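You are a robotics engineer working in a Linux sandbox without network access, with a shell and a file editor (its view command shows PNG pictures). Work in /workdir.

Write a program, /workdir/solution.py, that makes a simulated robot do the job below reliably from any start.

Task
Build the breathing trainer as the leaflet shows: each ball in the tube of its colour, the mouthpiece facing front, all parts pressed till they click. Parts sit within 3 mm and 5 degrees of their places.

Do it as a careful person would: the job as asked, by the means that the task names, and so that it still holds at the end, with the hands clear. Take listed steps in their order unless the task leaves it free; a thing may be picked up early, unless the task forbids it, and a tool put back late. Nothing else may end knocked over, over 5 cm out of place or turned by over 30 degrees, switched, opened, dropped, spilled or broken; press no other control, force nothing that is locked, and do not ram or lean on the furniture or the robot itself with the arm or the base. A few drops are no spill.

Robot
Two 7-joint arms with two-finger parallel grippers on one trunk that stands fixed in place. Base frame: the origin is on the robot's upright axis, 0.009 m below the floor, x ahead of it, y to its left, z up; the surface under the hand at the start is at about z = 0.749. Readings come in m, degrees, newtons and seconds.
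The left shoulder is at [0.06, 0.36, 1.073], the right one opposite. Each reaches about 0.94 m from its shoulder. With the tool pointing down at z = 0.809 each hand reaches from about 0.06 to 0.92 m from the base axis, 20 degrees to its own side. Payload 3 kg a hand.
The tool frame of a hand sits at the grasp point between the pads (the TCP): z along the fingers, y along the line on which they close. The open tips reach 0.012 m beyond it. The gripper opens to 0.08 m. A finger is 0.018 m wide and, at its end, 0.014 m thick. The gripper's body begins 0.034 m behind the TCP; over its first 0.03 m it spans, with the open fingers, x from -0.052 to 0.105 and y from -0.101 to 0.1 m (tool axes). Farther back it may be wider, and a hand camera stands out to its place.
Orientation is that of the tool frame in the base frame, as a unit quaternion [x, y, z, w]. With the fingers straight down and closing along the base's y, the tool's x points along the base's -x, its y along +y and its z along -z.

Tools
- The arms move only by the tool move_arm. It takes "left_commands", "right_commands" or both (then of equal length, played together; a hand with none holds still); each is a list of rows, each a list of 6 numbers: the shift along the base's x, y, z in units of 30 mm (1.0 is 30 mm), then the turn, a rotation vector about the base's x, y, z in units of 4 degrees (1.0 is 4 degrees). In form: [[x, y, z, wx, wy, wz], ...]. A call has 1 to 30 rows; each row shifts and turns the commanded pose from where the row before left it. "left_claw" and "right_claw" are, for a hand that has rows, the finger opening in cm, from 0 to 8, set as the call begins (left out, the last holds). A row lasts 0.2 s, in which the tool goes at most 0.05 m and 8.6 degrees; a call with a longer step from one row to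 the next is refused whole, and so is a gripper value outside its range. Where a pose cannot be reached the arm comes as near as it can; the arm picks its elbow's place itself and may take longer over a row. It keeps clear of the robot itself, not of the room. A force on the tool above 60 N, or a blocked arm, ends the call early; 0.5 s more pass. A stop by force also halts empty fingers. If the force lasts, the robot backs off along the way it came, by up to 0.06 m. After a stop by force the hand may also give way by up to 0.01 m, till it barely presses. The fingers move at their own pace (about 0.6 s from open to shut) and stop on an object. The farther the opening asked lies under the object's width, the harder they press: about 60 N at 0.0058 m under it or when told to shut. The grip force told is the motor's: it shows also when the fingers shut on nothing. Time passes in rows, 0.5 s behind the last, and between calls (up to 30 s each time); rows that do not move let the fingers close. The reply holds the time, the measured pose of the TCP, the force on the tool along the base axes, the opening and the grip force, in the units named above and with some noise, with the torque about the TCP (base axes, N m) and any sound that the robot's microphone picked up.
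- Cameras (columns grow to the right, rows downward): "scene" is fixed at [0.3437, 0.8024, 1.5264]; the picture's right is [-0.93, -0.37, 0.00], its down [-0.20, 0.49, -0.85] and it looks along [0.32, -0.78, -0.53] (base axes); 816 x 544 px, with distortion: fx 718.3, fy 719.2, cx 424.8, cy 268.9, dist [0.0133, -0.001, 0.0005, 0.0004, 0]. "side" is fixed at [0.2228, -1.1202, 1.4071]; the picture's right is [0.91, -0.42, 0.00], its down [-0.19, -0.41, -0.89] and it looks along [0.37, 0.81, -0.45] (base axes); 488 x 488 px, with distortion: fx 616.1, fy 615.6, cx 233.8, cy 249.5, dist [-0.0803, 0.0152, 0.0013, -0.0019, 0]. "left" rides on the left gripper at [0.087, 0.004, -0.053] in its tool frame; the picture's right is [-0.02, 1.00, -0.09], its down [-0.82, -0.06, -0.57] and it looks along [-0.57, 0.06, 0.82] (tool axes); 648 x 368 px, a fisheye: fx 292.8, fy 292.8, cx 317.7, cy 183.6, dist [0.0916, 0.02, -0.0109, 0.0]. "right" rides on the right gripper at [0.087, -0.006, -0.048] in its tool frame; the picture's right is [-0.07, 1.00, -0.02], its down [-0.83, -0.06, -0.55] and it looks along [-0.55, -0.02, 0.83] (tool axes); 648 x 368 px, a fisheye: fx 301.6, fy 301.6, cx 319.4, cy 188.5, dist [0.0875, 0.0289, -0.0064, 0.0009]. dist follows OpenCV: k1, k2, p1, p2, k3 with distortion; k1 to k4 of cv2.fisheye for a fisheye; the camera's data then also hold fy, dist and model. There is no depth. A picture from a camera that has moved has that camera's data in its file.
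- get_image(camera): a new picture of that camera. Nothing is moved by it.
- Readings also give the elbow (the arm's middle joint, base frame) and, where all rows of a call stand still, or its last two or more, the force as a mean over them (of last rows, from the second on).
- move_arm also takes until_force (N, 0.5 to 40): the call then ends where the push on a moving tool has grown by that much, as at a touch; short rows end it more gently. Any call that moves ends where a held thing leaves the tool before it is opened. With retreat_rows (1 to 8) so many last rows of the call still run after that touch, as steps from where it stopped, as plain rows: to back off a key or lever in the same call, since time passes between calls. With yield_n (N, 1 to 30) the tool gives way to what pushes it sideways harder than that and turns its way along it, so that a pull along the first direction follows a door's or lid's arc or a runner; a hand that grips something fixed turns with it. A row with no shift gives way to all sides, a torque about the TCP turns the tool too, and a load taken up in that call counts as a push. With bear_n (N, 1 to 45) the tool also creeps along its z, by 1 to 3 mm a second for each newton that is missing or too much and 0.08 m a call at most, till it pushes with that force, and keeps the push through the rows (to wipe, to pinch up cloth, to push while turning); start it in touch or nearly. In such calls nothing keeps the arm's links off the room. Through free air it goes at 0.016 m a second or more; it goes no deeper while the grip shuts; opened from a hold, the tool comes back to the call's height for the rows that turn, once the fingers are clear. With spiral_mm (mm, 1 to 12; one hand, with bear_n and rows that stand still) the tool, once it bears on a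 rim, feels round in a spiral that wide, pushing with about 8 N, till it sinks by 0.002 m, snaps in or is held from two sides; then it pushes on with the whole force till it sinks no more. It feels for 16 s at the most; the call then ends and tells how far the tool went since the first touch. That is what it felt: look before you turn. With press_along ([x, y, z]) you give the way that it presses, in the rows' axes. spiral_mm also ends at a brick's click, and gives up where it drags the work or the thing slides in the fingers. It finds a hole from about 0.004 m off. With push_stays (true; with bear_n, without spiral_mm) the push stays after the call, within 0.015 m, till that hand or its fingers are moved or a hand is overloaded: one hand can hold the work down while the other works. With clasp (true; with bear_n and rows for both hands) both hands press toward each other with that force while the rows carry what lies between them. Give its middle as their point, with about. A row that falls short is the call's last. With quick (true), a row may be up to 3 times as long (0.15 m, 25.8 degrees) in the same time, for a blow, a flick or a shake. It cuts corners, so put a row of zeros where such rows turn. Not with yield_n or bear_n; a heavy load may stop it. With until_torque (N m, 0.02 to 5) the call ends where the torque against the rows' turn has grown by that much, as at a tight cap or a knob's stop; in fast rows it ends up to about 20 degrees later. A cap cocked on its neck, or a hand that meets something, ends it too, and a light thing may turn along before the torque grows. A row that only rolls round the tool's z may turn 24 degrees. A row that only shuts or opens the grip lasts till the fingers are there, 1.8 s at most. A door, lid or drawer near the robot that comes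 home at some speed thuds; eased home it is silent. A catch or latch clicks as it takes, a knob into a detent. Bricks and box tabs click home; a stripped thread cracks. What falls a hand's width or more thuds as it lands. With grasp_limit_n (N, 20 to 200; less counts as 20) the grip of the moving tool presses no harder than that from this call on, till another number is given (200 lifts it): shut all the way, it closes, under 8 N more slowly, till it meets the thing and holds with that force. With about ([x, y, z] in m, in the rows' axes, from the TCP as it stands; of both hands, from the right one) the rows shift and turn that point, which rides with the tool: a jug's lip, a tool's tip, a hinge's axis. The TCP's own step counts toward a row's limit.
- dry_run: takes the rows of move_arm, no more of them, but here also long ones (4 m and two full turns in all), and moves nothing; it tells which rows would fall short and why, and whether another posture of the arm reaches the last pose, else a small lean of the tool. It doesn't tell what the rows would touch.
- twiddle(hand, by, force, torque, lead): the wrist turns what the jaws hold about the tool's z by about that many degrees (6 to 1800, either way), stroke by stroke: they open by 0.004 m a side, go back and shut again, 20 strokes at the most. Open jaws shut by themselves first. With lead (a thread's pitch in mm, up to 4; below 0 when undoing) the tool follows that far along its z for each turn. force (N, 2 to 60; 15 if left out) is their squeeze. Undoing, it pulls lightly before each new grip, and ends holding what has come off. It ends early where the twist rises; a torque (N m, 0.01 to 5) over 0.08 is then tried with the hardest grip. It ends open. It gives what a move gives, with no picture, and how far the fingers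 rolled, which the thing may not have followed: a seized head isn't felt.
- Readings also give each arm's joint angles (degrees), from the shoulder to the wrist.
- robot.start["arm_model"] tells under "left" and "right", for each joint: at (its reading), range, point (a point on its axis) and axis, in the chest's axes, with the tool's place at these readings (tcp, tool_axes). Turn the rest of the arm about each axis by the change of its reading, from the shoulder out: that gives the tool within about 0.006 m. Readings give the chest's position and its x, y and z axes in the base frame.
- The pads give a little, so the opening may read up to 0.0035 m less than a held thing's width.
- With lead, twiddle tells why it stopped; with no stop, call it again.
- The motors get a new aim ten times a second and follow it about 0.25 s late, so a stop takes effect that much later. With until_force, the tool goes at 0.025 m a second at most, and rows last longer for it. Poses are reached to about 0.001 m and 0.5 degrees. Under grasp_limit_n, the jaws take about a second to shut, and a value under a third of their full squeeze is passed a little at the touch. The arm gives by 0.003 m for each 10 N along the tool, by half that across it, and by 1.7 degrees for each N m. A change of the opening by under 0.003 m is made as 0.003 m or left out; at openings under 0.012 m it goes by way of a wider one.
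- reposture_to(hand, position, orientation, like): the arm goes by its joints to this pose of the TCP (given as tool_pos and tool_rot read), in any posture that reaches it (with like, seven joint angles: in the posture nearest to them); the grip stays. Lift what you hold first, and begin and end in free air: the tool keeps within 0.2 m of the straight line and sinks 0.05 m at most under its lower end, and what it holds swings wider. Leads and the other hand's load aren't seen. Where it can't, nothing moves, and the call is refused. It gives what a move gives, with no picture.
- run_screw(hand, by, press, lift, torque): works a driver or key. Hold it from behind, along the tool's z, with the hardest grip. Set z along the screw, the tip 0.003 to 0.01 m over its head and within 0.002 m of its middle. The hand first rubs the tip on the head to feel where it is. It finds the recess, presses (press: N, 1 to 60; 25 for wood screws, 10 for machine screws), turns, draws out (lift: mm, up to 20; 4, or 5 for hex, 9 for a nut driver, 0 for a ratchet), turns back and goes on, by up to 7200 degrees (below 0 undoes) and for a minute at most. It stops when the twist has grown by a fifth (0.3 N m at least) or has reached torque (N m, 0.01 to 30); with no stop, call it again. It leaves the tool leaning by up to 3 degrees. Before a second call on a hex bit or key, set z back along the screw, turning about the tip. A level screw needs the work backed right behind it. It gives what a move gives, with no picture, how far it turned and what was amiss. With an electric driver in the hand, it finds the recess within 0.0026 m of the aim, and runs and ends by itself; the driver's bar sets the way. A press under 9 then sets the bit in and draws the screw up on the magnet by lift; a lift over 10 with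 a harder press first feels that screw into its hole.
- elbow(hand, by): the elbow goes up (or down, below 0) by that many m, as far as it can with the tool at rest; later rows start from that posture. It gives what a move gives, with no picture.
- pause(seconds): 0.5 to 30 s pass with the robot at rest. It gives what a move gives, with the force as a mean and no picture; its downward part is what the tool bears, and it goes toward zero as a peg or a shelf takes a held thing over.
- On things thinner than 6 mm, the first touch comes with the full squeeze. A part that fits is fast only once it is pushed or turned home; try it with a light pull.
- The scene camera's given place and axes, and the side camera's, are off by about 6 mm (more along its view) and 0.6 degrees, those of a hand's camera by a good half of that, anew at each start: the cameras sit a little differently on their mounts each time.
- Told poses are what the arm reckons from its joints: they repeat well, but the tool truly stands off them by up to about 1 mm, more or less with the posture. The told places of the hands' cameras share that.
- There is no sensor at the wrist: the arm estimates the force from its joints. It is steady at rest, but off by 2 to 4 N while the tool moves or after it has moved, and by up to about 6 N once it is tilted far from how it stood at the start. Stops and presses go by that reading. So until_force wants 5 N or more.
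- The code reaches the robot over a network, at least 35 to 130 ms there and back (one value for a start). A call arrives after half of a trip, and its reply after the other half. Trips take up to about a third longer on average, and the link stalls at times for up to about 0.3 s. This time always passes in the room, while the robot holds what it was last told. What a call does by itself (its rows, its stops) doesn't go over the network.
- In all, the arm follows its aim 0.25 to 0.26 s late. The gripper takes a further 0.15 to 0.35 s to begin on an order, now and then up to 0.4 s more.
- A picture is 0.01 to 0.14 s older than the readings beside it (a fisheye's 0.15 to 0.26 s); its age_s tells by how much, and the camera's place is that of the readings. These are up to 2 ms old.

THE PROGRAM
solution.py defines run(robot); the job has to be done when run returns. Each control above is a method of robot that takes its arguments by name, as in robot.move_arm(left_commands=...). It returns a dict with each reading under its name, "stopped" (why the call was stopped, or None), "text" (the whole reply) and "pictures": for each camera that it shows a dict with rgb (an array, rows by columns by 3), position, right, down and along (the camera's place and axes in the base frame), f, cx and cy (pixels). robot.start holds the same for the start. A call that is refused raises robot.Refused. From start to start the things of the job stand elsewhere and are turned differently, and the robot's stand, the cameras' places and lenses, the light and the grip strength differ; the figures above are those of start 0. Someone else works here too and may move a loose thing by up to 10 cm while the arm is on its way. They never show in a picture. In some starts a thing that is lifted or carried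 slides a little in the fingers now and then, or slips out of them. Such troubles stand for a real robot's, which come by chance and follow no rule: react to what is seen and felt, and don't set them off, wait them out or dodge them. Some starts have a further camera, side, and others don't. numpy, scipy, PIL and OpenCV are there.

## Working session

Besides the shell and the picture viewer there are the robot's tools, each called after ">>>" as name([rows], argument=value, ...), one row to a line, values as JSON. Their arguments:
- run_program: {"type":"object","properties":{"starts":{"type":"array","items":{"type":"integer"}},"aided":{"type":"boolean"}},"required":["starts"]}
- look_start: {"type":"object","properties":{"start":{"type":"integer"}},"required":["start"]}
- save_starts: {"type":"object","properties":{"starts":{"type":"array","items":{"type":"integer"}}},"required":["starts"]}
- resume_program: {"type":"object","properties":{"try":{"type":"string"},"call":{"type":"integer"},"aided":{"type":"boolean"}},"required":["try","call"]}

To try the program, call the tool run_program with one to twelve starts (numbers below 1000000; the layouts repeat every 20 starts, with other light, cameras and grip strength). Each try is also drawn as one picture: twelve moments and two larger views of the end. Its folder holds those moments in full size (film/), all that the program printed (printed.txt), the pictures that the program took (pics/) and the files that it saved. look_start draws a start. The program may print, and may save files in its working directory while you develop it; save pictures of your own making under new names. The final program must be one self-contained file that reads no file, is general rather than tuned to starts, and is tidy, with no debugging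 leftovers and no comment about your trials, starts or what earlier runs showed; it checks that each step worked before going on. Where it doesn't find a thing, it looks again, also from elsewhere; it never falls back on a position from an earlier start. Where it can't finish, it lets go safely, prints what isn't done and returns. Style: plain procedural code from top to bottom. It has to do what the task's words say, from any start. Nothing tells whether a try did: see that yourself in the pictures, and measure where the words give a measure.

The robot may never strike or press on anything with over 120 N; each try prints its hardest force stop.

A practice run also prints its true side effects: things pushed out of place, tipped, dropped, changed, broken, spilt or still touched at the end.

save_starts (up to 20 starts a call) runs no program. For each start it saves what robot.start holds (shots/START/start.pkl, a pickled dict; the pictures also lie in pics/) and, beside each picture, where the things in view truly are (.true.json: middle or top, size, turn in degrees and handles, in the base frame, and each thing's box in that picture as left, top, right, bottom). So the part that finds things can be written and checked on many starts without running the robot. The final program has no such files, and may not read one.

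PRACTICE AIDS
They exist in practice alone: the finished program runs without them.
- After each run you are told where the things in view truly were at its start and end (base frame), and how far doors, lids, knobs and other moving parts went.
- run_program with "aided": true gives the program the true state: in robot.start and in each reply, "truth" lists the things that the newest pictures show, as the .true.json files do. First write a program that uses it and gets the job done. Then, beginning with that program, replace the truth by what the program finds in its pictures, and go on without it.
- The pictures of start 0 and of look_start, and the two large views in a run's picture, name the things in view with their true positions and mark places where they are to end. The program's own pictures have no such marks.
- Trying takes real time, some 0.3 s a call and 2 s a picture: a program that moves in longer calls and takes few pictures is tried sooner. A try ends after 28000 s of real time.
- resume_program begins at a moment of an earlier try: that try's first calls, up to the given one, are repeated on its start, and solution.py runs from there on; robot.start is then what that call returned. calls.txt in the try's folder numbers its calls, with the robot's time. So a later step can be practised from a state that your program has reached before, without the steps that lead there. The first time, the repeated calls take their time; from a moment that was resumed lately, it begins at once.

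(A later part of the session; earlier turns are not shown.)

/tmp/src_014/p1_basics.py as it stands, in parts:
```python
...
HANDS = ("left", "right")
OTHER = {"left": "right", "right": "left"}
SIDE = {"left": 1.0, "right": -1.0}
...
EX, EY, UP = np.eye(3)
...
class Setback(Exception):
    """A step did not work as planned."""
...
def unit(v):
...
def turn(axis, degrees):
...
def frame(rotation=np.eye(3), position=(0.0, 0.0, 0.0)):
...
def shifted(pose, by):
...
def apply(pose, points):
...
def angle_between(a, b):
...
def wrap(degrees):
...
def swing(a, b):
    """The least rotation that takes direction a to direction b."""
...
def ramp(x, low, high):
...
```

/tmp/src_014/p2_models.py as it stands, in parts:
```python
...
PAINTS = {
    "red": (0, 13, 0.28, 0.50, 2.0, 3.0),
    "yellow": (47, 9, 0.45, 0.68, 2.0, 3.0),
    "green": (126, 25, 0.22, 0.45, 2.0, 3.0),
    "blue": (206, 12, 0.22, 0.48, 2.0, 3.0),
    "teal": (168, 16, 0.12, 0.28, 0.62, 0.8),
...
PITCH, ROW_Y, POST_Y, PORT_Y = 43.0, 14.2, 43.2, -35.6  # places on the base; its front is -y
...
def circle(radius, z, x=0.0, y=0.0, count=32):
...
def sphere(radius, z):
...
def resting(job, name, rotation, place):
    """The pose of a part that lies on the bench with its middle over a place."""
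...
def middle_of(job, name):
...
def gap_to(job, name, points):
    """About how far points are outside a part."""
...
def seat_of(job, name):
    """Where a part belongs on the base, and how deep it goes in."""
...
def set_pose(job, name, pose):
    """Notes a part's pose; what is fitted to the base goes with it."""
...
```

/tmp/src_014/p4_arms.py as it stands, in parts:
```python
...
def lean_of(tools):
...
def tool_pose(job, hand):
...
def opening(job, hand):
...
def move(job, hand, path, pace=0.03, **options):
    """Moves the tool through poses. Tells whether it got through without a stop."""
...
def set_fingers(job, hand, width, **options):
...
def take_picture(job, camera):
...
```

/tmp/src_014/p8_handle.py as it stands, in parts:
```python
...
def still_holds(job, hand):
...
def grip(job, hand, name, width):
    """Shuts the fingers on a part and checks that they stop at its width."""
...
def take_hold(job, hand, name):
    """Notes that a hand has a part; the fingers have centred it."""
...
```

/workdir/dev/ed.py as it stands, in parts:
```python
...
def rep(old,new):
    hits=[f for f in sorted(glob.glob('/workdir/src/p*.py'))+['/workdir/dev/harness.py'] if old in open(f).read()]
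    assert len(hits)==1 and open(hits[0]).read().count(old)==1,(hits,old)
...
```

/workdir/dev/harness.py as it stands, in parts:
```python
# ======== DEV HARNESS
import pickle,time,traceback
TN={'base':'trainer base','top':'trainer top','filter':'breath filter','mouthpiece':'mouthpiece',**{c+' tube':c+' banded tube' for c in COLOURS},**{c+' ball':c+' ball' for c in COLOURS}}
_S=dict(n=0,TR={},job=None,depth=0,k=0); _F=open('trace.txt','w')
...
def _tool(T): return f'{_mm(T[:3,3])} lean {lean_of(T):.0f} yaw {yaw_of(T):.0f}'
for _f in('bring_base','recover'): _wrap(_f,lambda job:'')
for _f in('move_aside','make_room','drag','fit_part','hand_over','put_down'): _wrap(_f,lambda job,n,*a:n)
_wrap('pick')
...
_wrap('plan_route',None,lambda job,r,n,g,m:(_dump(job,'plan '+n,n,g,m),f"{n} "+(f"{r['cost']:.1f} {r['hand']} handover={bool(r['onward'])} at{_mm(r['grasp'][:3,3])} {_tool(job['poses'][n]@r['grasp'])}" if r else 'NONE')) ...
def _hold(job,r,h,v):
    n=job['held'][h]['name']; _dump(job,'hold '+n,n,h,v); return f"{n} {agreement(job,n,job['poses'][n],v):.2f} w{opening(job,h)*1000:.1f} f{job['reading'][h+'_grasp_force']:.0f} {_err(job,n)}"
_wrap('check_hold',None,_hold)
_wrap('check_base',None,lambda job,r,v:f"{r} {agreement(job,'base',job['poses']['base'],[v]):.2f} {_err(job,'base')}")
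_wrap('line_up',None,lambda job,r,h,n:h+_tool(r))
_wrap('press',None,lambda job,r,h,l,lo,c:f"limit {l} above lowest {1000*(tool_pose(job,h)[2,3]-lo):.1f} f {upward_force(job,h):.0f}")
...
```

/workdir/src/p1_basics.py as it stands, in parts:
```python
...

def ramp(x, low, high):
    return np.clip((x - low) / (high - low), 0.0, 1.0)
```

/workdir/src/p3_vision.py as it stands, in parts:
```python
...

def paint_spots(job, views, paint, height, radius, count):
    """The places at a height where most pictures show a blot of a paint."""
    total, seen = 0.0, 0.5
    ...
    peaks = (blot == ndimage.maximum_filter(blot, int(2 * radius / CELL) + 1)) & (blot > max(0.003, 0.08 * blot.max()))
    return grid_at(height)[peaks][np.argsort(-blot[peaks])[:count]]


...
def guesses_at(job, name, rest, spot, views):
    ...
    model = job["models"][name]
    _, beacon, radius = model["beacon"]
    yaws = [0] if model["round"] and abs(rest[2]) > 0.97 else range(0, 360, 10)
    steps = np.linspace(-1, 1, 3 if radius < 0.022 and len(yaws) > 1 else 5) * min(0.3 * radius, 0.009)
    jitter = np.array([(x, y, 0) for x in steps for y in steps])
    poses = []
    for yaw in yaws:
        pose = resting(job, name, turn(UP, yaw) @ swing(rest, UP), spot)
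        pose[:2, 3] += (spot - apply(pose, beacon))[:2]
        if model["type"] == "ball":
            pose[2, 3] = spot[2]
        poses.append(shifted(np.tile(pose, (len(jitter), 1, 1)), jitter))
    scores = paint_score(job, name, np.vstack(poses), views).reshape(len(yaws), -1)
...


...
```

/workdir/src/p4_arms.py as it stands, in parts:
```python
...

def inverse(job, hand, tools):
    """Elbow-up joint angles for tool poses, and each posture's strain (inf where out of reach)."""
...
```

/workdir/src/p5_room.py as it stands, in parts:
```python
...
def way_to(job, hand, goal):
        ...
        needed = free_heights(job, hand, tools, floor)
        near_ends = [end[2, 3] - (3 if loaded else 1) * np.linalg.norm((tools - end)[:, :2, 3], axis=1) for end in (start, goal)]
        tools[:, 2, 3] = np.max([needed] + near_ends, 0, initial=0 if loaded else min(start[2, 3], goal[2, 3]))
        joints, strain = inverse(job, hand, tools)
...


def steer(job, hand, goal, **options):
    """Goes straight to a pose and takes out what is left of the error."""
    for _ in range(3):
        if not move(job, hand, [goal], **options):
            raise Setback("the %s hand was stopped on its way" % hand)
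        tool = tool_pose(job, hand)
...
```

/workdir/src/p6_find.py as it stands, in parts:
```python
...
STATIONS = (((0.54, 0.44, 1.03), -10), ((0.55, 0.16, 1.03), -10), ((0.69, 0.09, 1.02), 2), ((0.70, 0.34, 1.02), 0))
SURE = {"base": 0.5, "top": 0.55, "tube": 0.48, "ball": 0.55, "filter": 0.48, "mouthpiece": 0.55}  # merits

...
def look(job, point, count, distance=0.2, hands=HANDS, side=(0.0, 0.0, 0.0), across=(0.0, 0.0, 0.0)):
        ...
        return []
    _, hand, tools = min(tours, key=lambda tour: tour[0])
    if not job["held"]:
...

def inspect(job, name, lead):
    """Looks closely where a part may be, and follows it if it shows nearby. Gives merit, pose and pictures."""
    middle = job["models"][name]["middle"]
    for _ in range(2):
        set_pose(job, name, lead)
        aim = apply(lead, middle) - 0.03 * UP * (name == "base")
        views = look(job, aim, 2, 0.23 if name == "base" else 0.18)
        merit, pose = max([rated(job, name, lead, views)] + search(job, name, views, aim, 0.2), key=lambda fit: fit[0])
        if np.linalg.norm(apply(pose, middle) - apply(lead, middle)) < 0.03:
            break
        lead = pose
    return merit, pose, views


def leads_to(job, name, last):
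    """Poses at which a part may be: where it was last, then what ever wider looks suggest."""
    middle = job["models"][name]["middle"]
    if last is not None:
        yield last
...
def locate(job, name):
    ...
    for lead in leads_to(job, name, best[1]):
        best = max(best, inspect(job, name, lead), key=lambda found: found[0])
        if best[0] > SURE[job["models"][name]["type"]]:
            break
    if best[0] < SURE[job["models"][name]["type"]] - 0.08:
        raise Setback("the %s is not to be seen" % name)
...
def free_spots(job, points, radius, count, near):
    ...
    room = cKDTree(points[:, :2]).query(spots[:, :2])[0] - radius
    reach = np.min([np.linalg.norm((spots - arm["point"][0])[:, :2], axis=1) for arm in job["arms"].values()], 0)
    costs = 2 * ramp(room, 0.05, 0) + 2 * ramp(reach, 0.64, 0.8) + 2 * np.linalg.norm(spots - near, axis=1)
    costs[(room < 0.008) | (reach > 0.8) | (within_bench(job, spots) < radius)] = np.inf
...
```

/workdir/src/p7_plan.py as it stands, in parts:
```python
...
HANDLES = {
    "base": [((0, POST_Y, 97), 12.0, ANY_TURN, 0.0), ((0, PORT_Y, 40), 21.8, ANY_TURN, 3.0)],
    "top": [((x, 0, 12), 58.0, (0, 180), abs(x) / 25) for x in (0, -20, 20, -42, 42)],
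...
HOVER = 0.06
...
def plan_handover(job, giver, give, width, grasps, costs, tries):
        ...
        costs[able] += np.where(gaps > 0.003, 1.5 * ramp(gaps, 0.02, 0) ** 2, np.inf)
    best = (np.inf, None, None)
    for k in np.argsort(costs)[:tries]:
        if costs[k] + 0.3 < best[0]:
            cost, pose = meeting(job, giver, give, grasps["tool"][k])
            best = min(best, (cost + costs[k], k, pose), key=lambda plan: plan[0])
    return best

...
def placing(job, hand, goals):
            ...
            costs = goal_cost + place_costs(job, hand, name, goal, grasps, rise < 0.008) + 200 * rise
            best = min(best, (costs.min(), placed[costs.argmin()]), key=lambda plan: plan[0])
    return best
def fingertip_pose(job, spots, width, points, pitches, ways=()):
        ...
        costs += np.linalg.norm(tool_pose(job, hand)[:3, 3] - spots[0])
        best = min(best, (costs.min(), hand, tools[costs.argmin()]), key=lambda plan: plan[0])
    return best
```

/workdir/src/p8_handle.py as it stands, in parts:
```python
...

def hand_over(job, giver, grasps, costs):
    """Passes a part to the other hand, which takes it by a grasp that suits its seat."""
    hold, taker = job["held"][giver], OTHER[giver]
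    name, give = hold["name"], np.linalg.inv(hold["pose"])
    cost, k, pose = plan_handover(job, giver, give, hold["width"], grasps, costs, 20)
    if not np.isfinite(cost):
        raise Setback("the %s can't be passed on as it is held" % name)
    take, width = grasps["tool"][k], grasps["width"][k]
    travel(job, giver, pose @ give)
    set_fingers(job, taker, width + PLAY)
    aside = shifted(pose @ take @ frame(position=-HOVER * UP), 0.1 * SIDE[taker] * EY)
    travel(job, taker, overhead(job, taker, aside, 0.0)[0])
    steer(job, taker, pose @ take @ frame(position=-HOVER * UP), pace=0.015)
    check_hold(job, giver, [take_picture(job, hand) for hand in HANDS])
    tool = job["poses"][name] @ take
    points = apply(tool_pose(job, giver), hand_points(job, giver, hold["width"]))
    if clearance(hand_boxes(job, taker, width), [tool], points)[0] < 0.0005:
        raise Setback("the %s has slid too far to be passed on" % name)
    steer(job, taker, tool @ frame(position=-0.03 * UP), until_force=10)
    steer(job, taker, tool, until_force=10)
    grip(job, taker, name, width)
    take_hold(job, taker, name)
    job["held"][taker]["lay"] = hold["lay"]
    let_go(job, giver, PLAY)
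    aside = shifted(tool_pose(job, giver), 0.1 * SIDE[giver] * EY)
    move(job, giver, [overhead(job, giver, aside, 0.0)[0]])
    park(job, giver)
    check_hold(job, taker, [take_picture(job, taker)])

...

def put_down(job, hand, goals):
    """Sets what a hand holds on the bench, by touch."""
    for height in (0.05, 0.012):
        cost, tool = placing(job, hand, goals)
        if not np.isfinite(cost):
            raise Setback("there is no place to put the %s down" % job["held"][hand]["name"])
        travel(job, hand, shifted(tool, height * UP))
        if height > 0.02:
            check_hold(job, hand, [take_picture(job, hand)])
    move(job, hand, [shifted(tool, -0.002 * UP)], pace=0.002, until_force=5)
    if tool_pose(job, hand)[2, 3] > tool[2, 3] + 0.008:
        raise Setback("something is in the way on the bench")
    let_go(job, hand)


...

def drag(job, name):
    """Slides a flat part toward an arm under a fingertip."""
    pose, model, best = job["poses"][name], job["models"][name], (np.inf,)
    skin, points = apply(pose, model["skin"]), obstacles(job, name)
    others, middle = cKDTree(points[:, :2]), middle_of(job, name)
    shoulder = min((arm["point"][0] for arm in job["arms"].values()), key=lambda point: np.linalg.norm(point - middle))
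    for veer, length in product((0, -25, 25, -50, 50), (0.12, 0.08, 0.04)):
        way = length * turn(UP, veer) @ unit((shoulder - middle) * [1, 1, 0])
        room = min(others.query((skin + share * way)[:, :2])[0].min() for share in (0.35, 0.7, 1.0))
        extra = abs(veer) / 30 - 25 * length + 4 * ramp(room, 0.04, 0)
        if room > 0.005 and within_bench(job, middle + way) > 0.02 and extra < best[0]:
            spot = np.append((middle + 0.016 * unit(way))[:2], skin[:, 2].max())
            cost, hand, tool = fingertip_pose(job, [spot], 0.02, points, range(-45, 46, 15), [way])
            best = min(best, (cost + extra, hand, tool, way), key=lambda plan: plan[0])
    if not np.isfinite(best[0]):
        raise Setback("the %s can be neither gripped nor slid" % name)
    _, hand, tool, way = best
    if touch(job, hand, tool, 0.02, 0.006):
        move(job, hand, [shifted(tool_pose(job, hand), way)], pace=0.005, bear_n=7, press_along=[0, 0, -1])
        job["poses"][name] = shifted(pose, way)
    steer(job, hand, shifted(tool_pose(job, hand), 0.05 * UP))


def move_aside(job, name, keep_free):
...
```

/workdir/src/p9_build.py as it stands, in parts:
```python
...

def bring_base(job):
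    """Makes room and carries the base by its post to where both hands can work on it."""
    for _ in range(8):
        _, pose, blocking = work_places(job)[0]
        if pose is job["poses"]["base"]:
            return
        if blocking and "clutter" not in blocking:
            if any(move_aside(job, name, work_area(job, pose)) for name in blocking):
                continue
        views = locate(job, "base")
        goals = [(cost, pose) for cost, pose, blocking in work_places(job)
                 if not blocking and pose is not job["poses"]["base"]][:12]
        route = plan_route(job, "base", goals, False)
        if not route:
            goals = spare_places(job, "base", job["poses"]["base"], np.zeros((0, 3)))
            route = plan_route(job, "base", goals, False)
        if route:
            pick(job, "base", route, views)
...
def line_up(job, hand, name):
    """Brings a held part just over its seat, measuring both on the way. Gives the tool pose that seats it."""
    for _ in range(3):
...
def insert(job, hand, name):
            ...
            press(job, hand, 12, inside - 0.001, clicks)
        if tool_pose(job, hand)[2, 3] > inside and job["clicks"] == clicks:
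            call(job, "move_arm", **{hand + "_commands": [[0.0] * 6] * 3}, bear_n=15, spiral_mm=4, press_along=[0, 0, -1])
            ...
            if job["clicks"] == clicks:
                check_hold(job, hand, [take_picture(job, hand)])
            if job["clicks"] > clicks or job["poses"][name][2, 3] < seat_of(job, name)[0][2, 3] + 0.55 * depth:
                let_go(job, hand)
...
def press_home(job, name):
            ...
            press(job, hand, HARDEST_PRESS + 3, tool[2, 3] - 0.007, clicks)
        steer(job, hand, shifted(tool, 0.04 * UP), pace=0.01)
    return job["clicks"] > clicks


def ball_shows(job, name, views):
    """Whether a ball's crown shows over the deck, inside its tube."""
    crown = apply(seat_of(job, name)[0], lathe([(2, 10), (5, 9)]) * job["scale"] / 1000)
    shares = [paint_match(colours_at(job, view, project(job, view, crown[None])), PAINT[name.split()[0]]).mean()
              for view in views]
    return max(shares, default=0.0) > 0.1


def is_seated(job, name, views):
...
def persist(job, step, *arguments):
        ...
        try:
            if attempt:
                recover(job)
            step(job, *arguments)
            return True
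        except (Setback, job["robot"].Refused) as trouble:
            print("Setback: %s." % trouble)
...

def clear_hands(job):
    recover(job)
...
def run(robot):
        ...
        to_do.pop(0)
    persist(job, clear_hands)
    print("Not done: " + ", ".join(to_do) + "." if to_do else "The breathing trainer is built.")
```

View /workdir/v/a.png

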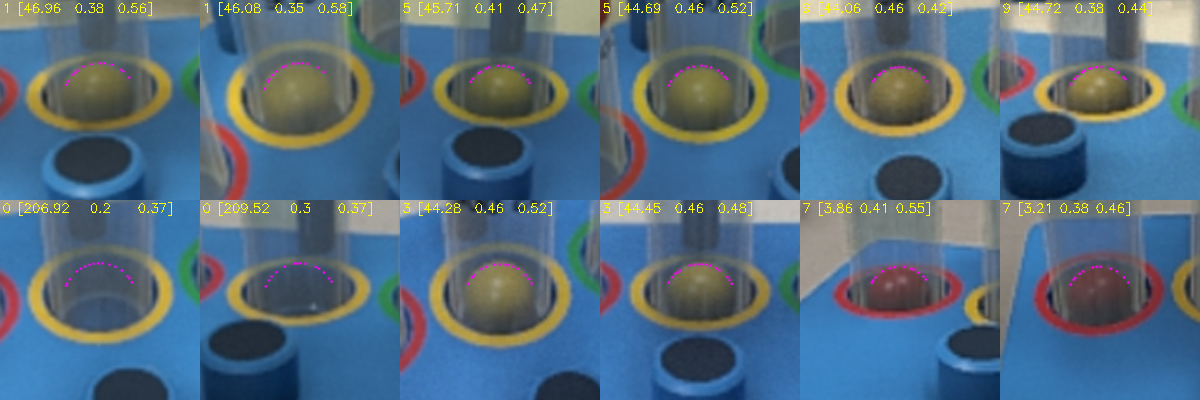

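View /workdir/v/b.png

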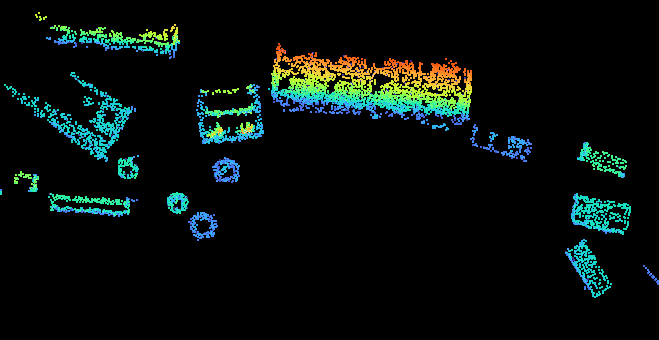

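```bash
cd /workdir && cat > /tmp/e.py <<'E'
exec(open('/workdir/dev/ed.py').read())
rep('''        near_ends = [end[2, 3] - (3 if loaded else 1) * np.linalg.norm((tools - end)[:, :2, 3], axis=1) for end in (start, goal)]''',
'''        near_ends = [end[2, 3] - (3 if loaded else 1) * np.linalg.norm((tools - end)[:, :2, 3], axis=1)
                     for end in (start, goal)]''')
rep('''    """The places at a height where most pictures show a blot of a paint."""''','''    """The places at a height where most pictures show a blot of a paint, each with its strength."""''')
rep('''def paint_spots(job, views, paint, height, radius, count):''','''def paint_spots(job, views, paint, height, radius):''')
rep('''    return grid_at(height)[peaks][np.argsort(-blot[peaks])[:count]]
''','''    return best_first(zip(blot[peaks], grid_at(height)[peaks]))[:40]


def beacon_spots(job, name, views, height, near):
    """Blots that may be a part's: near a place if one is given, in reach, and not on another part."""
    paint, _, radius = job["models"][name]["beacon"]
    found = [(strength, spot) for strength, spot in paint_spots(job, views, paint, height, radius)
             if (near is None or np.linalg.norm((spot - near)[:2]) < 0.2) and reach_to(job, spot) < 0.95
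             and all(gap_to(job, other, spot) > 0 for other in job["poses"] if other != name)]
    return found[:10 if paint == "white" else 5]
''')
rep('''def ramp(x, low, high):
    return np.clip((x - low) / (high - low), 0.0, 1.0)
''','''def ramp(x, low, high):
    return np.clip((x - low) / (high - low), 0.0, 1.0)


def best_first(scored):
    return sorted(scored, key=lambda entry: -entry[0])


def cheapest(*plans):
    return min(plans, key=lambda plan: plan[0])
''')
rep('''def inverse(job''','''def reach_to(job, points):
    """How far points are from the nearer shoulder, seen from above."""
    return np.min([np.linalg.norm((points - arm["point"][0])[..., :2], axis=-1) for arm in job["arms"].values()], 0)


def inverse(job''')
rep('''    reach = np.min([np.linalg.norm((spots - arm["point"][0])[:, :2], axis=1) for arm in job["arms"].values()], 0)
''','''    reach = reach_to(job, spots)
''')
rep('''        pose = resting(job, name, turn(UP, yaw) @ swing(rest, UP), spot)
        pose[:2, 3] += (spot - apply(pose, beacon))[:2]
        if model["type"] == "ball":
            pose[2, 3] = spot[2]
        poses.append(shifted(np.tile(pose, (len(jitter), 1, 1)), jitter))''','''        rotation = turn(UP, yaw) @ swing(rest, UP)
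        poses.append(shifted([frame(rotation, spot - rotation @ beacon)] * len(jitter), jitter))''')
fn('rated','''
def rated(job, name, guess, views, tumbled=False):
    """A guess fitted to the pictures, and its merit: how well outline and paints agree with them."""
    model = job["models"][name]
    reaches = (14, 9, 6, 4, 2) if tumbled or model["type"] in ("base", "top") else (7, 4, 2)
    if tumbled:
        spread = (0.02, 0.02, 0.02, 20.0, 20.0, 0.01 if model["round"] else 20.0)
        pose, agreed = fit(job, name, guess, views, guess @ frame(position=model["middle"]), spread, reaches)
    else:
        pose, agreed = fit_on_bench(job, name, guess, views, reaches)
    beside = [shifted(pose, 0.02 * way) for way in (0, EX, -EX, EY, -EY)]
    painted = paint_score(job, name, np.array(beside), views)
    if model["type"] == "ball":
        agreed *= ramp(painted[1:].mean(), 0.7, 0.25)  # not part of a larger thing of its colour
    return agreed * (0.5 + 0.5 * ramp(painted[0], 0.15, 0.45)) - 0.04 * tumbled, pose
''')
fn('search','''
def search(job, name, views, near=None):
    """Looks for a part that stands or lies on the bench. Gives merits and poses, the likeliest first."""
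    model, guesses, spots = job["models"][name], [], {}
    for rest in model["rests"]:
        height = apply(resting(job, name, swing(rest, UP), (0, 0)), model["beacon"][1])[2] + 0.005 * ("ball" in name)
        level = round((height - job["bench"]) / 0.02)
        if level not in spots:
            spots[level] = beacon_spots(job, name, views, height, near)
        for _, spot in spots[level]:
            guesses += guesses_at(job, name, rest, np.append(spot[:2], height), views)
    upright, others = ([guess for guess in best_first(guesses) if (guess[1][2, 2] > 0.97) == wanted]
                       for wanted in (True, False))
    return best_first(rated(job, name, pose, close) for _, pose, close in upright[:8] + others[:10])


def search_tumbled(job, name, views, near):
    """Looks near a place for a part that leans on something or lies on top of it."""
    spots = best_first(spot for lift in (0.012, 0.022, 0.034, 0.048, 0.065, 0.085, 0.105, 0.135)
                       for spot in beacon_spots(job, name, views, job["bench"] + lift, near))
    tilts = product([0], range(0, 181, 12)) if job["models"][name]["round"] else product(range(0, 360, 45), range(15, 180, 25))
    rests = [UP] if "ball" in name else [turn(UP, yaw) @ turn(EY, tilt) @ UP for yaw, tilt in tilts]
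    guesses = [guess for _, spot in spots[:5] for rest in rests for guess in guesses_at(job, name, rest, spot, views)]
    return best_first(rated(job, name, pose, close, True) for _, pose, close in best_first(guesses)[:24])
''')
rep('''    _, beacon, radius = model["beacon"]
    yaws''','''    _, beacon, radius = model["beacon"]
    views = best_views(job, views, spot, 4)
    if not views:
        return []
    yaws''')
rep('''    tilts = product([0], range(0, 181, 12)) if job["models"][name]["round"] else product(range(0, 360, 45), range(15, 180, 25))
    rests = [UP] if "ball" in name else [turn(UP, yaw) @ turn(EY, tilt) @ UP for yaw, tilt in tilts]''','''    turns = ([0], range(0, 181, 12)) if job["models"][name]["round"] else (range(0, 360, 45), range(15, 180, 25))
    rests = [UP] if "ball" in name else [turn(UP, yaw) @ turn(EY, tilt) @ UP for yaw, tilt in product(*turns)]''')
fn('inspect','''
def inspect(job, name, lead):
    """Looks closely where a part may be, and follows it if it shows nearby. Gives merit, pose and pictures."""
    model = job["models"][name]
    for _ in range(3):
        set_pose(job, name, lead)
        aim = middle_of(job, name) - 0.03 * UP * (name == "base")
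        views = look(job, aim, 2, 0.23 if name == "base" else 0.18)
        found = best_first([rated(job, name, lead, views)] + search(job, name, views, aim))
        if found[0][0] < SURE[model["type"]]:
            views += look(job, aim, 2, 0.27, side=2 * UP)
            found = best_first([rated(job, name, found[0][1], views)] + search(job, name, views, aim)
                               + (search_tumbled(job, name, views, aim) if name != "base" else []))
        merit, lead = found[0]
        if merit < 0.25 or np.linalg.norm(apply(lead, model["middle"]) - middle_of(job, name)) < 0.03:
            break
    return merit, lead, views
''')
rep('''        best = max(best, inspect(job, name, lead), key=lambda found: found[0])
        if best[0] > SURE[job["models"][name]["type"]]:
            break
    if best[0] < SURE[job["models"][name]["type"]] - 0.08:''','''        best = best_first([best, inspect(job, name, lead)])[0]
        if best[0] > SURE[job["models"][name]["type"]] - 0.04:
            break
    if best[0] < SURE[job["models"][name]["type"]] - 0.08:''')
rep('"tube": 0.48, "ball": 0.55, "filter": 0.48,','"tube": 0.51, "ball": 0.6, "filter": 0.5,')
# ---- holds
fn('check_hold','''
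def slid_pose(job, hand, views):
    """The agreement and pose that a held part has at best if it slid or swivelled in the fingers."""
    hold, tool, found = job["held"][hand], tool_pose(job, hand), []
    slides = np.array(list(product(np.arange(-8, 9), [0], np.arange(-8, 9)))) * 0.003
    for tilt in range(-40, 41, 8):
        guesses = tool @ frame(turn(EY, tilt)) @ shifted([hold["pose"]] * len(slides), slides)
        scores = paint_score(job, hold["name"], guesses, views) - 3 * np.linalg.norm(slides, axis=1)
        for guess, freedom in product(guesses[np.argsort(-scores)[:2]], [2.0] if tilt else [2.0, 0.02]):
            spread = (0.001, 0.0001, 0.001, 0.02, freedom, 0.1 * freedom)
            pose, agreed = fit(job, hold["name"], guess, views, tool, spread, (9, 6, 4, 2))
            found.append((agreed - 0.015 * freedom, pose))
    return best_first(found)[0]


def measure_hold(job, hand, views):
    """Measures how a part sits in the fingers. One picture can only confirm it; tells whether that sufficed."""
    if not still_holds(job, hand):
        raise Setback("a part left the fingers")
    hold, tool = job["held"][hand], tool_pose(job, hand)
    if "ball" in hold["name"]:
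        return True
    pose, agreed = fit(job, hold["name"], tool @ hold["pose"], views, tool, [0.0001] * 3 + [0.02] * 3, (3, 2))
    rival, slid = slid_pose(job, hand, views)
    if len(views) == 1 and rival > agreed + 0.08:
        return False
    job["poses"][hold["name"]] = slid if len(views) > 1 and rival > max(agreed + 0.03, 0.3) else pose
    hold["pose"] = np.linalg.inv(tool) @ job["poses"][hold["name"]]
    return True


def check_hold(job, hand, doubt=False):
    """Looks at what a hand holds; in doubt, also from the side with the other hand. Gives the pictures."""
    views = [take_picture(job, hand)]
    if doubt or not measure_hold(job, hand, views):
        middle = middle_of(job, job["held"][hand]["name"])
        sight = unit(middle - camera_pose(job, views[0])[:3, 3])
        views += look(job, middle, 2, 0.2, side=SIDE[OTHER[hand]] * EY - UP, across=1.8 * sight)
        measure_hold(job, hand, views)
        park(job, OTHER[hand])
    return views
''')
rep('''    steer(job, hand, shifted(tool, 0.04 * UP), pace=0.01)
    check_hold(job, hand, [take_picture(job, hand)])''','''    steer(job, hand, shifted(tool, 0.025 * UP), pace=0.008)
    check_hold(job, hand)''')
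fn('hand_over','''
def hand_over(job, giver, grasps, costs):
    """Passes a part, low over a free place, to the other hand, which takes it by a grasp that suits its seat."""
    hold, taker = job["held"][giver], OTHER[giver]
    name, give = hold["name"], np.linalg.inv(hold["pose"])
    cost, k, pose = plan_handover(job, giver, give, hold["width"], grasps, costs, 20)
    if not np.isfinite(cost):
        raise Setback("the %s can't be passed on as it is held" % name)
    take, width = grasps["tool"][k], grasps["width"][k]
    places = [spot + height * UP for _, spot in free_spots(job, obstacles(job), 0.04, 4, (0.66, 0.0, job["bench"]))
              for height in (0.08, 0.13, 0.19, 0.26)]
    pose = cheapest((cost + 1.0, pose), meeting(job, giver, give, take, places))[1]
    travel(job, giver, pose @ give)
    set_fingers(job, taker, width + PLAY)
    travel(job, taker, pose @ take @ frame(position=-HOVER * UP))
    measure_hold(job, giver, [take_picture(job, hand) for hand in HANDS])
    tool = job["poses"][name] @ take
    points = apply(tool_pose(job, giver), hand_points(job, giver, hold["width"]))
    if clearance(hand_boxes(job, taker, width), [tool], points)[0] < 0.0005:
        raise Setback("the %s has slid too far to be passed on" % name)
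    steer(job, taker, tool @ frame(position=-0.03 * UP), until_force=10)
    steer(job, taker, tool, until_force=10)
    grip(job, taker, name, width)
    take_hold(job, taker, name)
    job["held"][taker]["lay"] = hold["lay"]
    let_go(job, giver, PLAY)
    park(job, giver)
''')
fn('meeting','''
def meeting(job, giver, give, take, places):
    """The cheapest pose, at one of some places, of a part that one hand gives by a grasp and the other takes."""
    across = unit((take[:3, 2] - give[:3, 2]) * SIDE[giver])
    downward = unit(take[:3, 2] + give[:3, 2] + 1e-4 * np.cross(across, give[:3, 1]))
    level = np.array([np.cross(downward, across), across, -downward])
    angles = np.array(list(product(range(0, 360, 30), (0, -25, 25), (0, -30, 30))))
    rotations = Rotation.from_euler("yxz", angles, degrees=True).as_matrix() @ level
    poses = np.reshape([frame(rotation, place - rotation @ give[:3, 3]) for rotation in rotations for place in places],
                       (-1, 4, 4))
    costs = 2 * ramp(within_bench(job, poses[:, :3, 3]), 0.08, -0.02) + 6 * ((poses @ give)[:, 2, 3] - job["bench"] - 0.26)
    stands = [(giver, give), (OTHER[giver], take)]
    stands += [(hand, grasp @ frame(position=-HOVER * UP)) for hand, grasp in stands]
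    points = thinned(obstacles(job), 0.01)
    for hand, grasp in stands:
        tools = poses @ grasp
        costs[(lean_of(tools) > 100) | (lowest_point(hand_boxes(job, hand, 0.08), tools) < job["bench"] + 0.03)] = np.inf
        able = np.isfinite(costs)
        joints, strain = inverse(job, hand, tools[able])
        strain[arm_clearance(job, hand, joints, points) < 0.02] = np.inf
        costs[able] += 0.5 * strain + (lean_of(tools[able]) / 180) ** 2
    for k in np.argsort(costs)[:min(200, np.isfinite(costs).sum())]:
        if all(clearance(hand_boxes(job, hand, 0.08), [poses[k] @ grasp], points)[0] > 0.025 for hand, grasp in stands):
            return costs[k], poses[k]
    return np.inf, None
''')
rep('''    best = (np.inf, None, None)
    for k in np.argsort(costs)[:tries]:
        if costs[k] + 0.3 < best[0]:
            cost, pose = meeting(job, giver, give, grasps["tool"][k])
            best = min(best, (cost + costs[k], k, pose), key=lambda plan: plan[0])''','''    best = (np.inf, None, None)
    places = [(x, y, job["bench"] + 0.26) for x, y in ((0.6, 0.0), (0.6, 0.12), (0.6, -0.12), (0.66, 0.0))]
    for k in np.argsort(costs)[:tries]:
        if costs[k] + 0.3 < best[0]:
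            cost, pose = meeting(job, giver, give, grasps["tool"][k], places)
            best = cheapest(best, (cost + costs[k], k, pose))''')
rep('best = min(best, (costs.min(), placed[costs.argmin()]), key=lambda plan: plan[0])','best = cheapest(best, (costs.min(), placed[costs.argmin()]))')
rep('best = min(best, (costs.min(), hand, tools[costs.argmin()]), key=lambda plan: plan[0])','best = cheapest(best, (costs.min(), hand, tools[costs.argmin()]))')
rep('_, hand, tools = min(tours, key=lambda tour: tour[0])','_, hand, tools = cheapest(*tours)')
fn('put_down','''
def put_down(job, hand, goals):
    """Sets what a hand holds on the bench, by touch."""
    for height in (0.02, 0.008):
        cost, tool = placing(job, hand, goals)
        if not np.isfinite(cost):
            raise Setback("there is no place to put the %s down" % job["held"][hand]["name"])
        if np.abs(shifted(tool, 0.02 * UP) - tool_pose(job, hand)).max() > 0.02:
            travel(job, hand, shifted(tool, 0.02 * UP))
        if height > 0.01:
            check_hold(job, hand)
    move(job, hand, [shifted(tool, -0.005 * UP)], pace=0.002, until_force=5)
    let_go(job, hand)
''')
rep('''    for height in (0.02, 0.008):
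        cost''','''    for first in (True, False):
        cost''')
rep('''        if height > 0.01:
            check_hold''','''        if first:
            check_hold''')
fn('drag','''
def drag(job, name):
    """Slides a flat part toward the arms under a fingertip."""
    pose, model, best = job["poses"][name], job["models"][name], (np.inf,)
    skin, points = apply(pose, model["skin"]), obstacles(job, name)
    others, middle = cKDTree(points[:, :2]), middle_of(job, name)
    for length, bearing in product((0.13, 0.09, 0.05), range(90, 271, 15)):
        way = length * turn(UP, bearing) @ EX
        room = min(others.query((skin + share * way)[:, :2])[0].min() for share in (0.35, 0.7, 1.0))
        extra = 30 * max(0.72, reach_to(job, middle + way)) + 4 * ramp(room, 0.04, 0)
        if room > 0.005 and within_bench(job, middle + way) > 0.03 and extra < best[0]:
            spots = [middle + ahead * unit(way) for ahead in (0.016, 0.03, 0.045)]
            spots = [np.append(spot[:2], skin[:, 2].max()) for spot in spots if gap_to(job, name, spot) < -0.008]
            cost, hand, tool = fingertip_pose(job, spots, 0.01, points, range(-60, 61, 15), [way])
            best = cheapest(best, (cost + extra, hand, tool, way))
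    if not np.isfinite(best[0]):
        raise Setback("the %s can be neither gripped nor slid" % name)
    _, hand, tool, way = best
    if touch(job, hand, tool, 0.01, 0.006):
        move(job, hand, [shifted(tool_pose(job, hand), way)], pace=0.005, bear_n=7, press_along=[0, 0, -1])
        job["poses"][name] = shifted(pose, way)
    steer(job, hand, shifted(tool_pose(job, hand), 0.04 * UP))
''')
fn('recover','''
def free_hands(job):
    """Lifts the hands off the work and sets down what one still holds."""
    call(job, "pause", seconds=1.0)
    for hand in sorted(HANDS, key=lambda hand: hand in job["held"]):
        if hand in job["held"] and not still_holds(job, hand):
            name = job["held"].pop(hand)["name"]
            rotation = job["poses"][name][:3, :3]
            rest = max(job["models"][name]["rests"], key=lambda rest: rest @ rotation[2])
            set_pose(job, name, resting(job, name, swing(rotation @ rest, UP) @ rotation, middle_of(job, name)))
        if hand in job["held"]:
            hold = job["held"][hand]
            move(job, hand, [shifted(tool_pose(job, hand), 0.02 * UP)], pace=0.01)
            keep_free = work_area(job, job["poses"]["base"])[:0 if hold["name"] == "base" else None]
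            put_down(job, hand, spare_places(job, hold["name"], hold["lay"], keep_free) + [(6.0, hold["lay"])])
        elif tool_pose(job, hand)[2, 3] < job["bench"] + 0.3:
            move(job, hand, [tool_pose(job, hand) @ frame(position=-0.03 * UP)], pace=0.01)
        park(job, hand)
''')
fn('clear_hands','')
rep('persist(job, clear_hands)','persist(job, free_hands)')
rep('''            if attempt:
                recover(job)
''','''            if attempt:
                free_hands(job)
            if attempt and step is fit_part:
                locate(job, "base")
''')
fn('bring_base','''
def bring_base(job):
    """Makes room and carries the base by its post to where both hands can work on it."""
    for _ in range(8):
        _, pose, blocking = work_places(job)[0]
        if pose is job["poses"]["base"]:
            return
        if "clutter" not in blocking and any(move_aside(job, name, work_area(job, pose)) for name in blocking):
            continue
        views = locate(job, "base")
        goals = [(cost, pose) for cost, pose, blocking in work_places(job) if not blocking][:12]
        if goals[0][1] is job["poses"]["base"] or relocate(job, "base", goals, views):
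            locate(job, "base")
            return
        if not relocate(job, "base", spare_places(job, "base", job["poses"]["base"], np.zeros((0, 3))), views):
            make_room(job, "base")
''')
fn('move_aside','''
def relocate(job, name, goals, views):
    """Carries a part to one of some goals on the bench. Tells whether there was a way to."""
    route = plan_route(job, name, goals, False)
    if route:
        pick(job, name, route, views)
        put_down(job, route["hand"], goals)
    return bool(route)


def move_aside(job, name, keep_free):
    """Brings a loose part to a free place in easy reach. Tells whether there was a way to."""
    views = locate(job, name)
    if relocate(job, name, spare_places(job, name, job["poses"][name], keep_free), views):
        return True
    if name == "top":
        drag(job, name)
    return name == "top"
''')
fn('check_base','''
def check_base(job, views):
    """Follows the base in pictures; where they don't show it well, the empty hand looks."""
    pose, agreed = fit_on_bench(job, "base", job["poses"]["base"], views, (14, 8, 4, 2))
    seen = [edges["points"] for edges in edges_in(job, views, "base", pose, 2)]
    if agreed < 0.5 or sum(map(len, seen)) < 120:
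        agreed, pose, _ = inspect(job, "base", job["poses"]["base"])
        for hand in job["held"]:
            park(job, OTHER[hand])
    if agreed < 0.45:
        raise Setback("the base is no longer where it was")
    set_pose(job, "base", pose)
''')
fn('line_up','''
def line_up(job, hand, name, doubt):
    """Brings a held part just over its seat, measuring both on the way. Gives the tool pose that seats it."""
    for attempt in range(3):
        goal, depth = release_pose(job, name)
        cost, planned = placing(job, hand, [(0.0, goal)])
        if not np.isfinite(cost):
            raise Setback("the %s can't be brought to its seat as it is held" % name)
        in_front = -0.02 * goal[:3, 1] * (name in ("filter", "mouthpiece"))
        travel(job, hand, overhead(job, hand, shifted(planned, in_front + (depth + 0.03) * UP), 0.0)[0])
        check_base(job, check_hold(job, hand, doubt and not attempt))
        goal, in_hand = release_pose(job, name)[0], job["held"][hand]["pose"]
        if job["models"][name]["round"]:
            rotation = (planned @ in_hand)[:3, :3]
            goal[:3, :3] = swing(rotation[:, 2], UP) @ rotation
        tool = above_floor(job, name, goal, (goal @ np.linalg.inv(in_hand))[None], opening(job, hand))[0][0]
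        if np.abs(planned - tool)[:3, :3].max() < 0.06 and np.abs(planned - tool)[:3, 3].max() < 0.006:
            steer(job, hand, shifted(tool, (depth + 0.02) * UP), until_force=8)
            steer(job, hand, shifted(tool, (depth + 0.006) * UP), until_force=8)
            return tool
    raise Setback("the %s could not be lined up with its seat" % name)
''')
rep('''    for _ in range(3):
        tool = line_up(job, hand, name)
''','''    for attempt in range(3):
        tool = line_up(job, hand, name, attempt > 0)
''')
rep('''        if tool_pose(job, hand)[2, 3] > inside and job["clicks"] == clicks:''','''        if tool_pose(job, hand)[2, 3] > inside and job["clicks"] == clicks and attempt:''')
rep('''                check_hold(job, hand, [take_picture(job, hand)])
            if job["clicks"] > clicks or''','''                check_hold(job, hand, True)
            if job["clicks"] > clicks or''')
fn('ball_shows','''
def ball_shows(job, name, views):
    """Whether a ball's hue shows through its tube, just over the deck."""
    points = apply(seat_of(job, name)[0], sphere(3, 6) * job["scale"] / 1000)
    seen = np.array([np.median(colours_at(job, view, project(job, view, points[None])), 1) for view in views], np.float32)
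    hue, saturation, _ = cv2.cvtColor(seen, cv2.COLOR_RGB2HSV)[:, 0].T
    return bool(np.any((np.abs(wrap(hue - PAINTS[name.split()[0]][0])) < 28) & (saturation > 0.15)))
''')
rep('''    """Brings a held part just over its seat''','''    """Brings a held part just over its seat''')
rep('''"base": [((0, POST_Y, 97), 12.0, ANY_TURN, 0.0), ((0, PORT_Y, 40), 21.8, ANY_TURN, 3.0)],''','''"base": [((0, POST_Y, 94), 12.0, (off, 180 + off), abs(off) / 40) for off in range(-75, 91, 15)]
    + [((0, PORT_Y, 40), 21.8, ANY_TURN, 4.0)],''')
# harness
s=open('/workdir/dev/harness.py').read()
s=s.replace("'bring_base','recover'","'bring_base','free_hands'")
a=s.index('def _hold('); b=s.index("_wrap('line_up'")
s=s[:a]+'''_slid=slid_pose
def slid_pose(job,h,v):
    r=_slid(job,h,v); _S['slid']=r[0]; _dump(job,'hold '+job['held'][h]['name'],job['held'][h]['name'],h,v); return r
def _hold(job,r,h,v):
    n=job['held'][h]['name']; return f"{n} {agreement(job,n,job['poses'][n],v):.2f} w{opening(job,h)*1000:.1f} f{job['reading'][h+'_grasp_force']:.0f} {_err(job,n)} v{len(v)} slid {_S.pop('slid',0):.2f} {'' if r else 'ALARM'}"
_wrap('measure_hold',None,_hold)
_wrap('check_base',None,lambda job,r,v:f"{agreement(job,'base',job['poses']['base'],v):.2f} n{sum(len(e['points']) for e in edges_in(job,v,'base',job['poses']['base'],2))} {_err(job,'base')}")
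_wrap('search_tumbled',None,lambda job,r,n,*a:[round(x[0],2) for x in r[:2]])
'''+s[b:]
s=s.replace("lambda job,r,h,n:h+_tool(r)","lambda job,r,h,*a:h+_tool(r)").replace("import pickle,time,traceback","import pickle,time,traceback\nnp.set_printoptions(legacy='1.25')")
open('/workdir/dev/harness.py','w').write(s)
E
python3 /tmp/e.py; python3 dev/lint.py
cat > /tmp/a.py <<'E'
exec(open('/workdir/dev/off.py').read())
job,TR,(n,r)=loadr(14,6,'0590_insp'); v=r[2]+loadr(14,6,'1008_insp')[2][1][2]
t=time.time(); f=search_tumbled(job,n,v,middle_of(job,n)); print(time.time()-t,TR[TN[n]])
for m,p in f[:4]: print(round(m,2),apply(p,job['models'][n]['middle']),angle_between(p[:3,2],UP))
print(search(job,n,v,middle_of(job,n))[0][0])
# ways
ims=[]
for s,k in ((6,'0567_hold'),(0,'0512_hold'),(4,'0252_hold'),(3,'0654_hold')):
    job,TR,(n,h,v)=loadr(14,s,k)
    goal,depth=release_pose(job,n) if n!='base' else (work_places(job)[0][1],0)
    c,tool=placing(job,h,[(0,goal)]); t=time.time(); w=np.array(way_to(job,h,shifted(tool,(depth+.03)*UP))); print(s,n,round(time.time()-t,1),((w[:,2,3]-w[0,2,3])*100).round().astype(int))
    t=time.time(); print(slid_pose(job,h,v)[0],agreement(job,n,job['poses'][n],v),time.time()-t)
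    t=time.time(); print(len(viewpoints(job,OTHER[h],middle_of(job,n),.2)[0]),time.time()-t)
    im=cloudpic(job,obstacles(job)).copy()
    for p in w[:,:3,3]: cv2.circle(im,(int((.68-p[1])/.0022),int((1.15-p[0])/.0022)),2,(255,255,255),-1)
    ims.append(im[40:,150:600])
save('a.png',ims,2)
E
python3 /tmp/a.py
```

```text
unused: []
long lines []
3.1713931560516357 {'name': 'green banded tube', 'centre': [0.753, 0.013, 0.772], 'size': [0.03, 0.03, 0.107], 'yaw': 67.0, 'tilt': 76, 'foot_top_z': [0.739, 0.805], 'n': 590}
0.58 [0.752 0.014 0.773] 76.91531528193586
0.58 [0.752 0.014 0.773] 76.85546454588692
0.58 [0.752 0.014 0.773] 76.90665525034271
0.56 [0.752 0.014 0.772] 74.97196177069
0.2851280487214953
6 green tube 0.1 [ 0  0 -1 -1 -1 -1 -1 -1 -1 -1 -1  1  1 10 10]
0.5945181215951731 0.6028440626200395 0.4208214282989502
15 0.1873641014099121
0 yellow ball 0.1 [ 0  0  0  0 -1 -2 -3 -3 -3 -3 -3  6  6  6  8  9 10 10]
0.8444495992219637 0.9162293203570671 0.2174971103668213
3 0.042845726013183594
4 base 0.0 [ 0  0 -1 -2 -2 -2 -2 -2 -2 -2 -2 -2 -2 -2 -2 -1 -1]
0.8144293133737861 0.8082099539592031 1.1397569179534912
12 0.24520540237426758
3 top 0.1 [ 0  0  0  0  0  0  0  0  0  3  5  6 10 10 11 11]
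0.9212216358131637 0.9203231595314972 0.3944203853607178
11 0.06374859809875488
```

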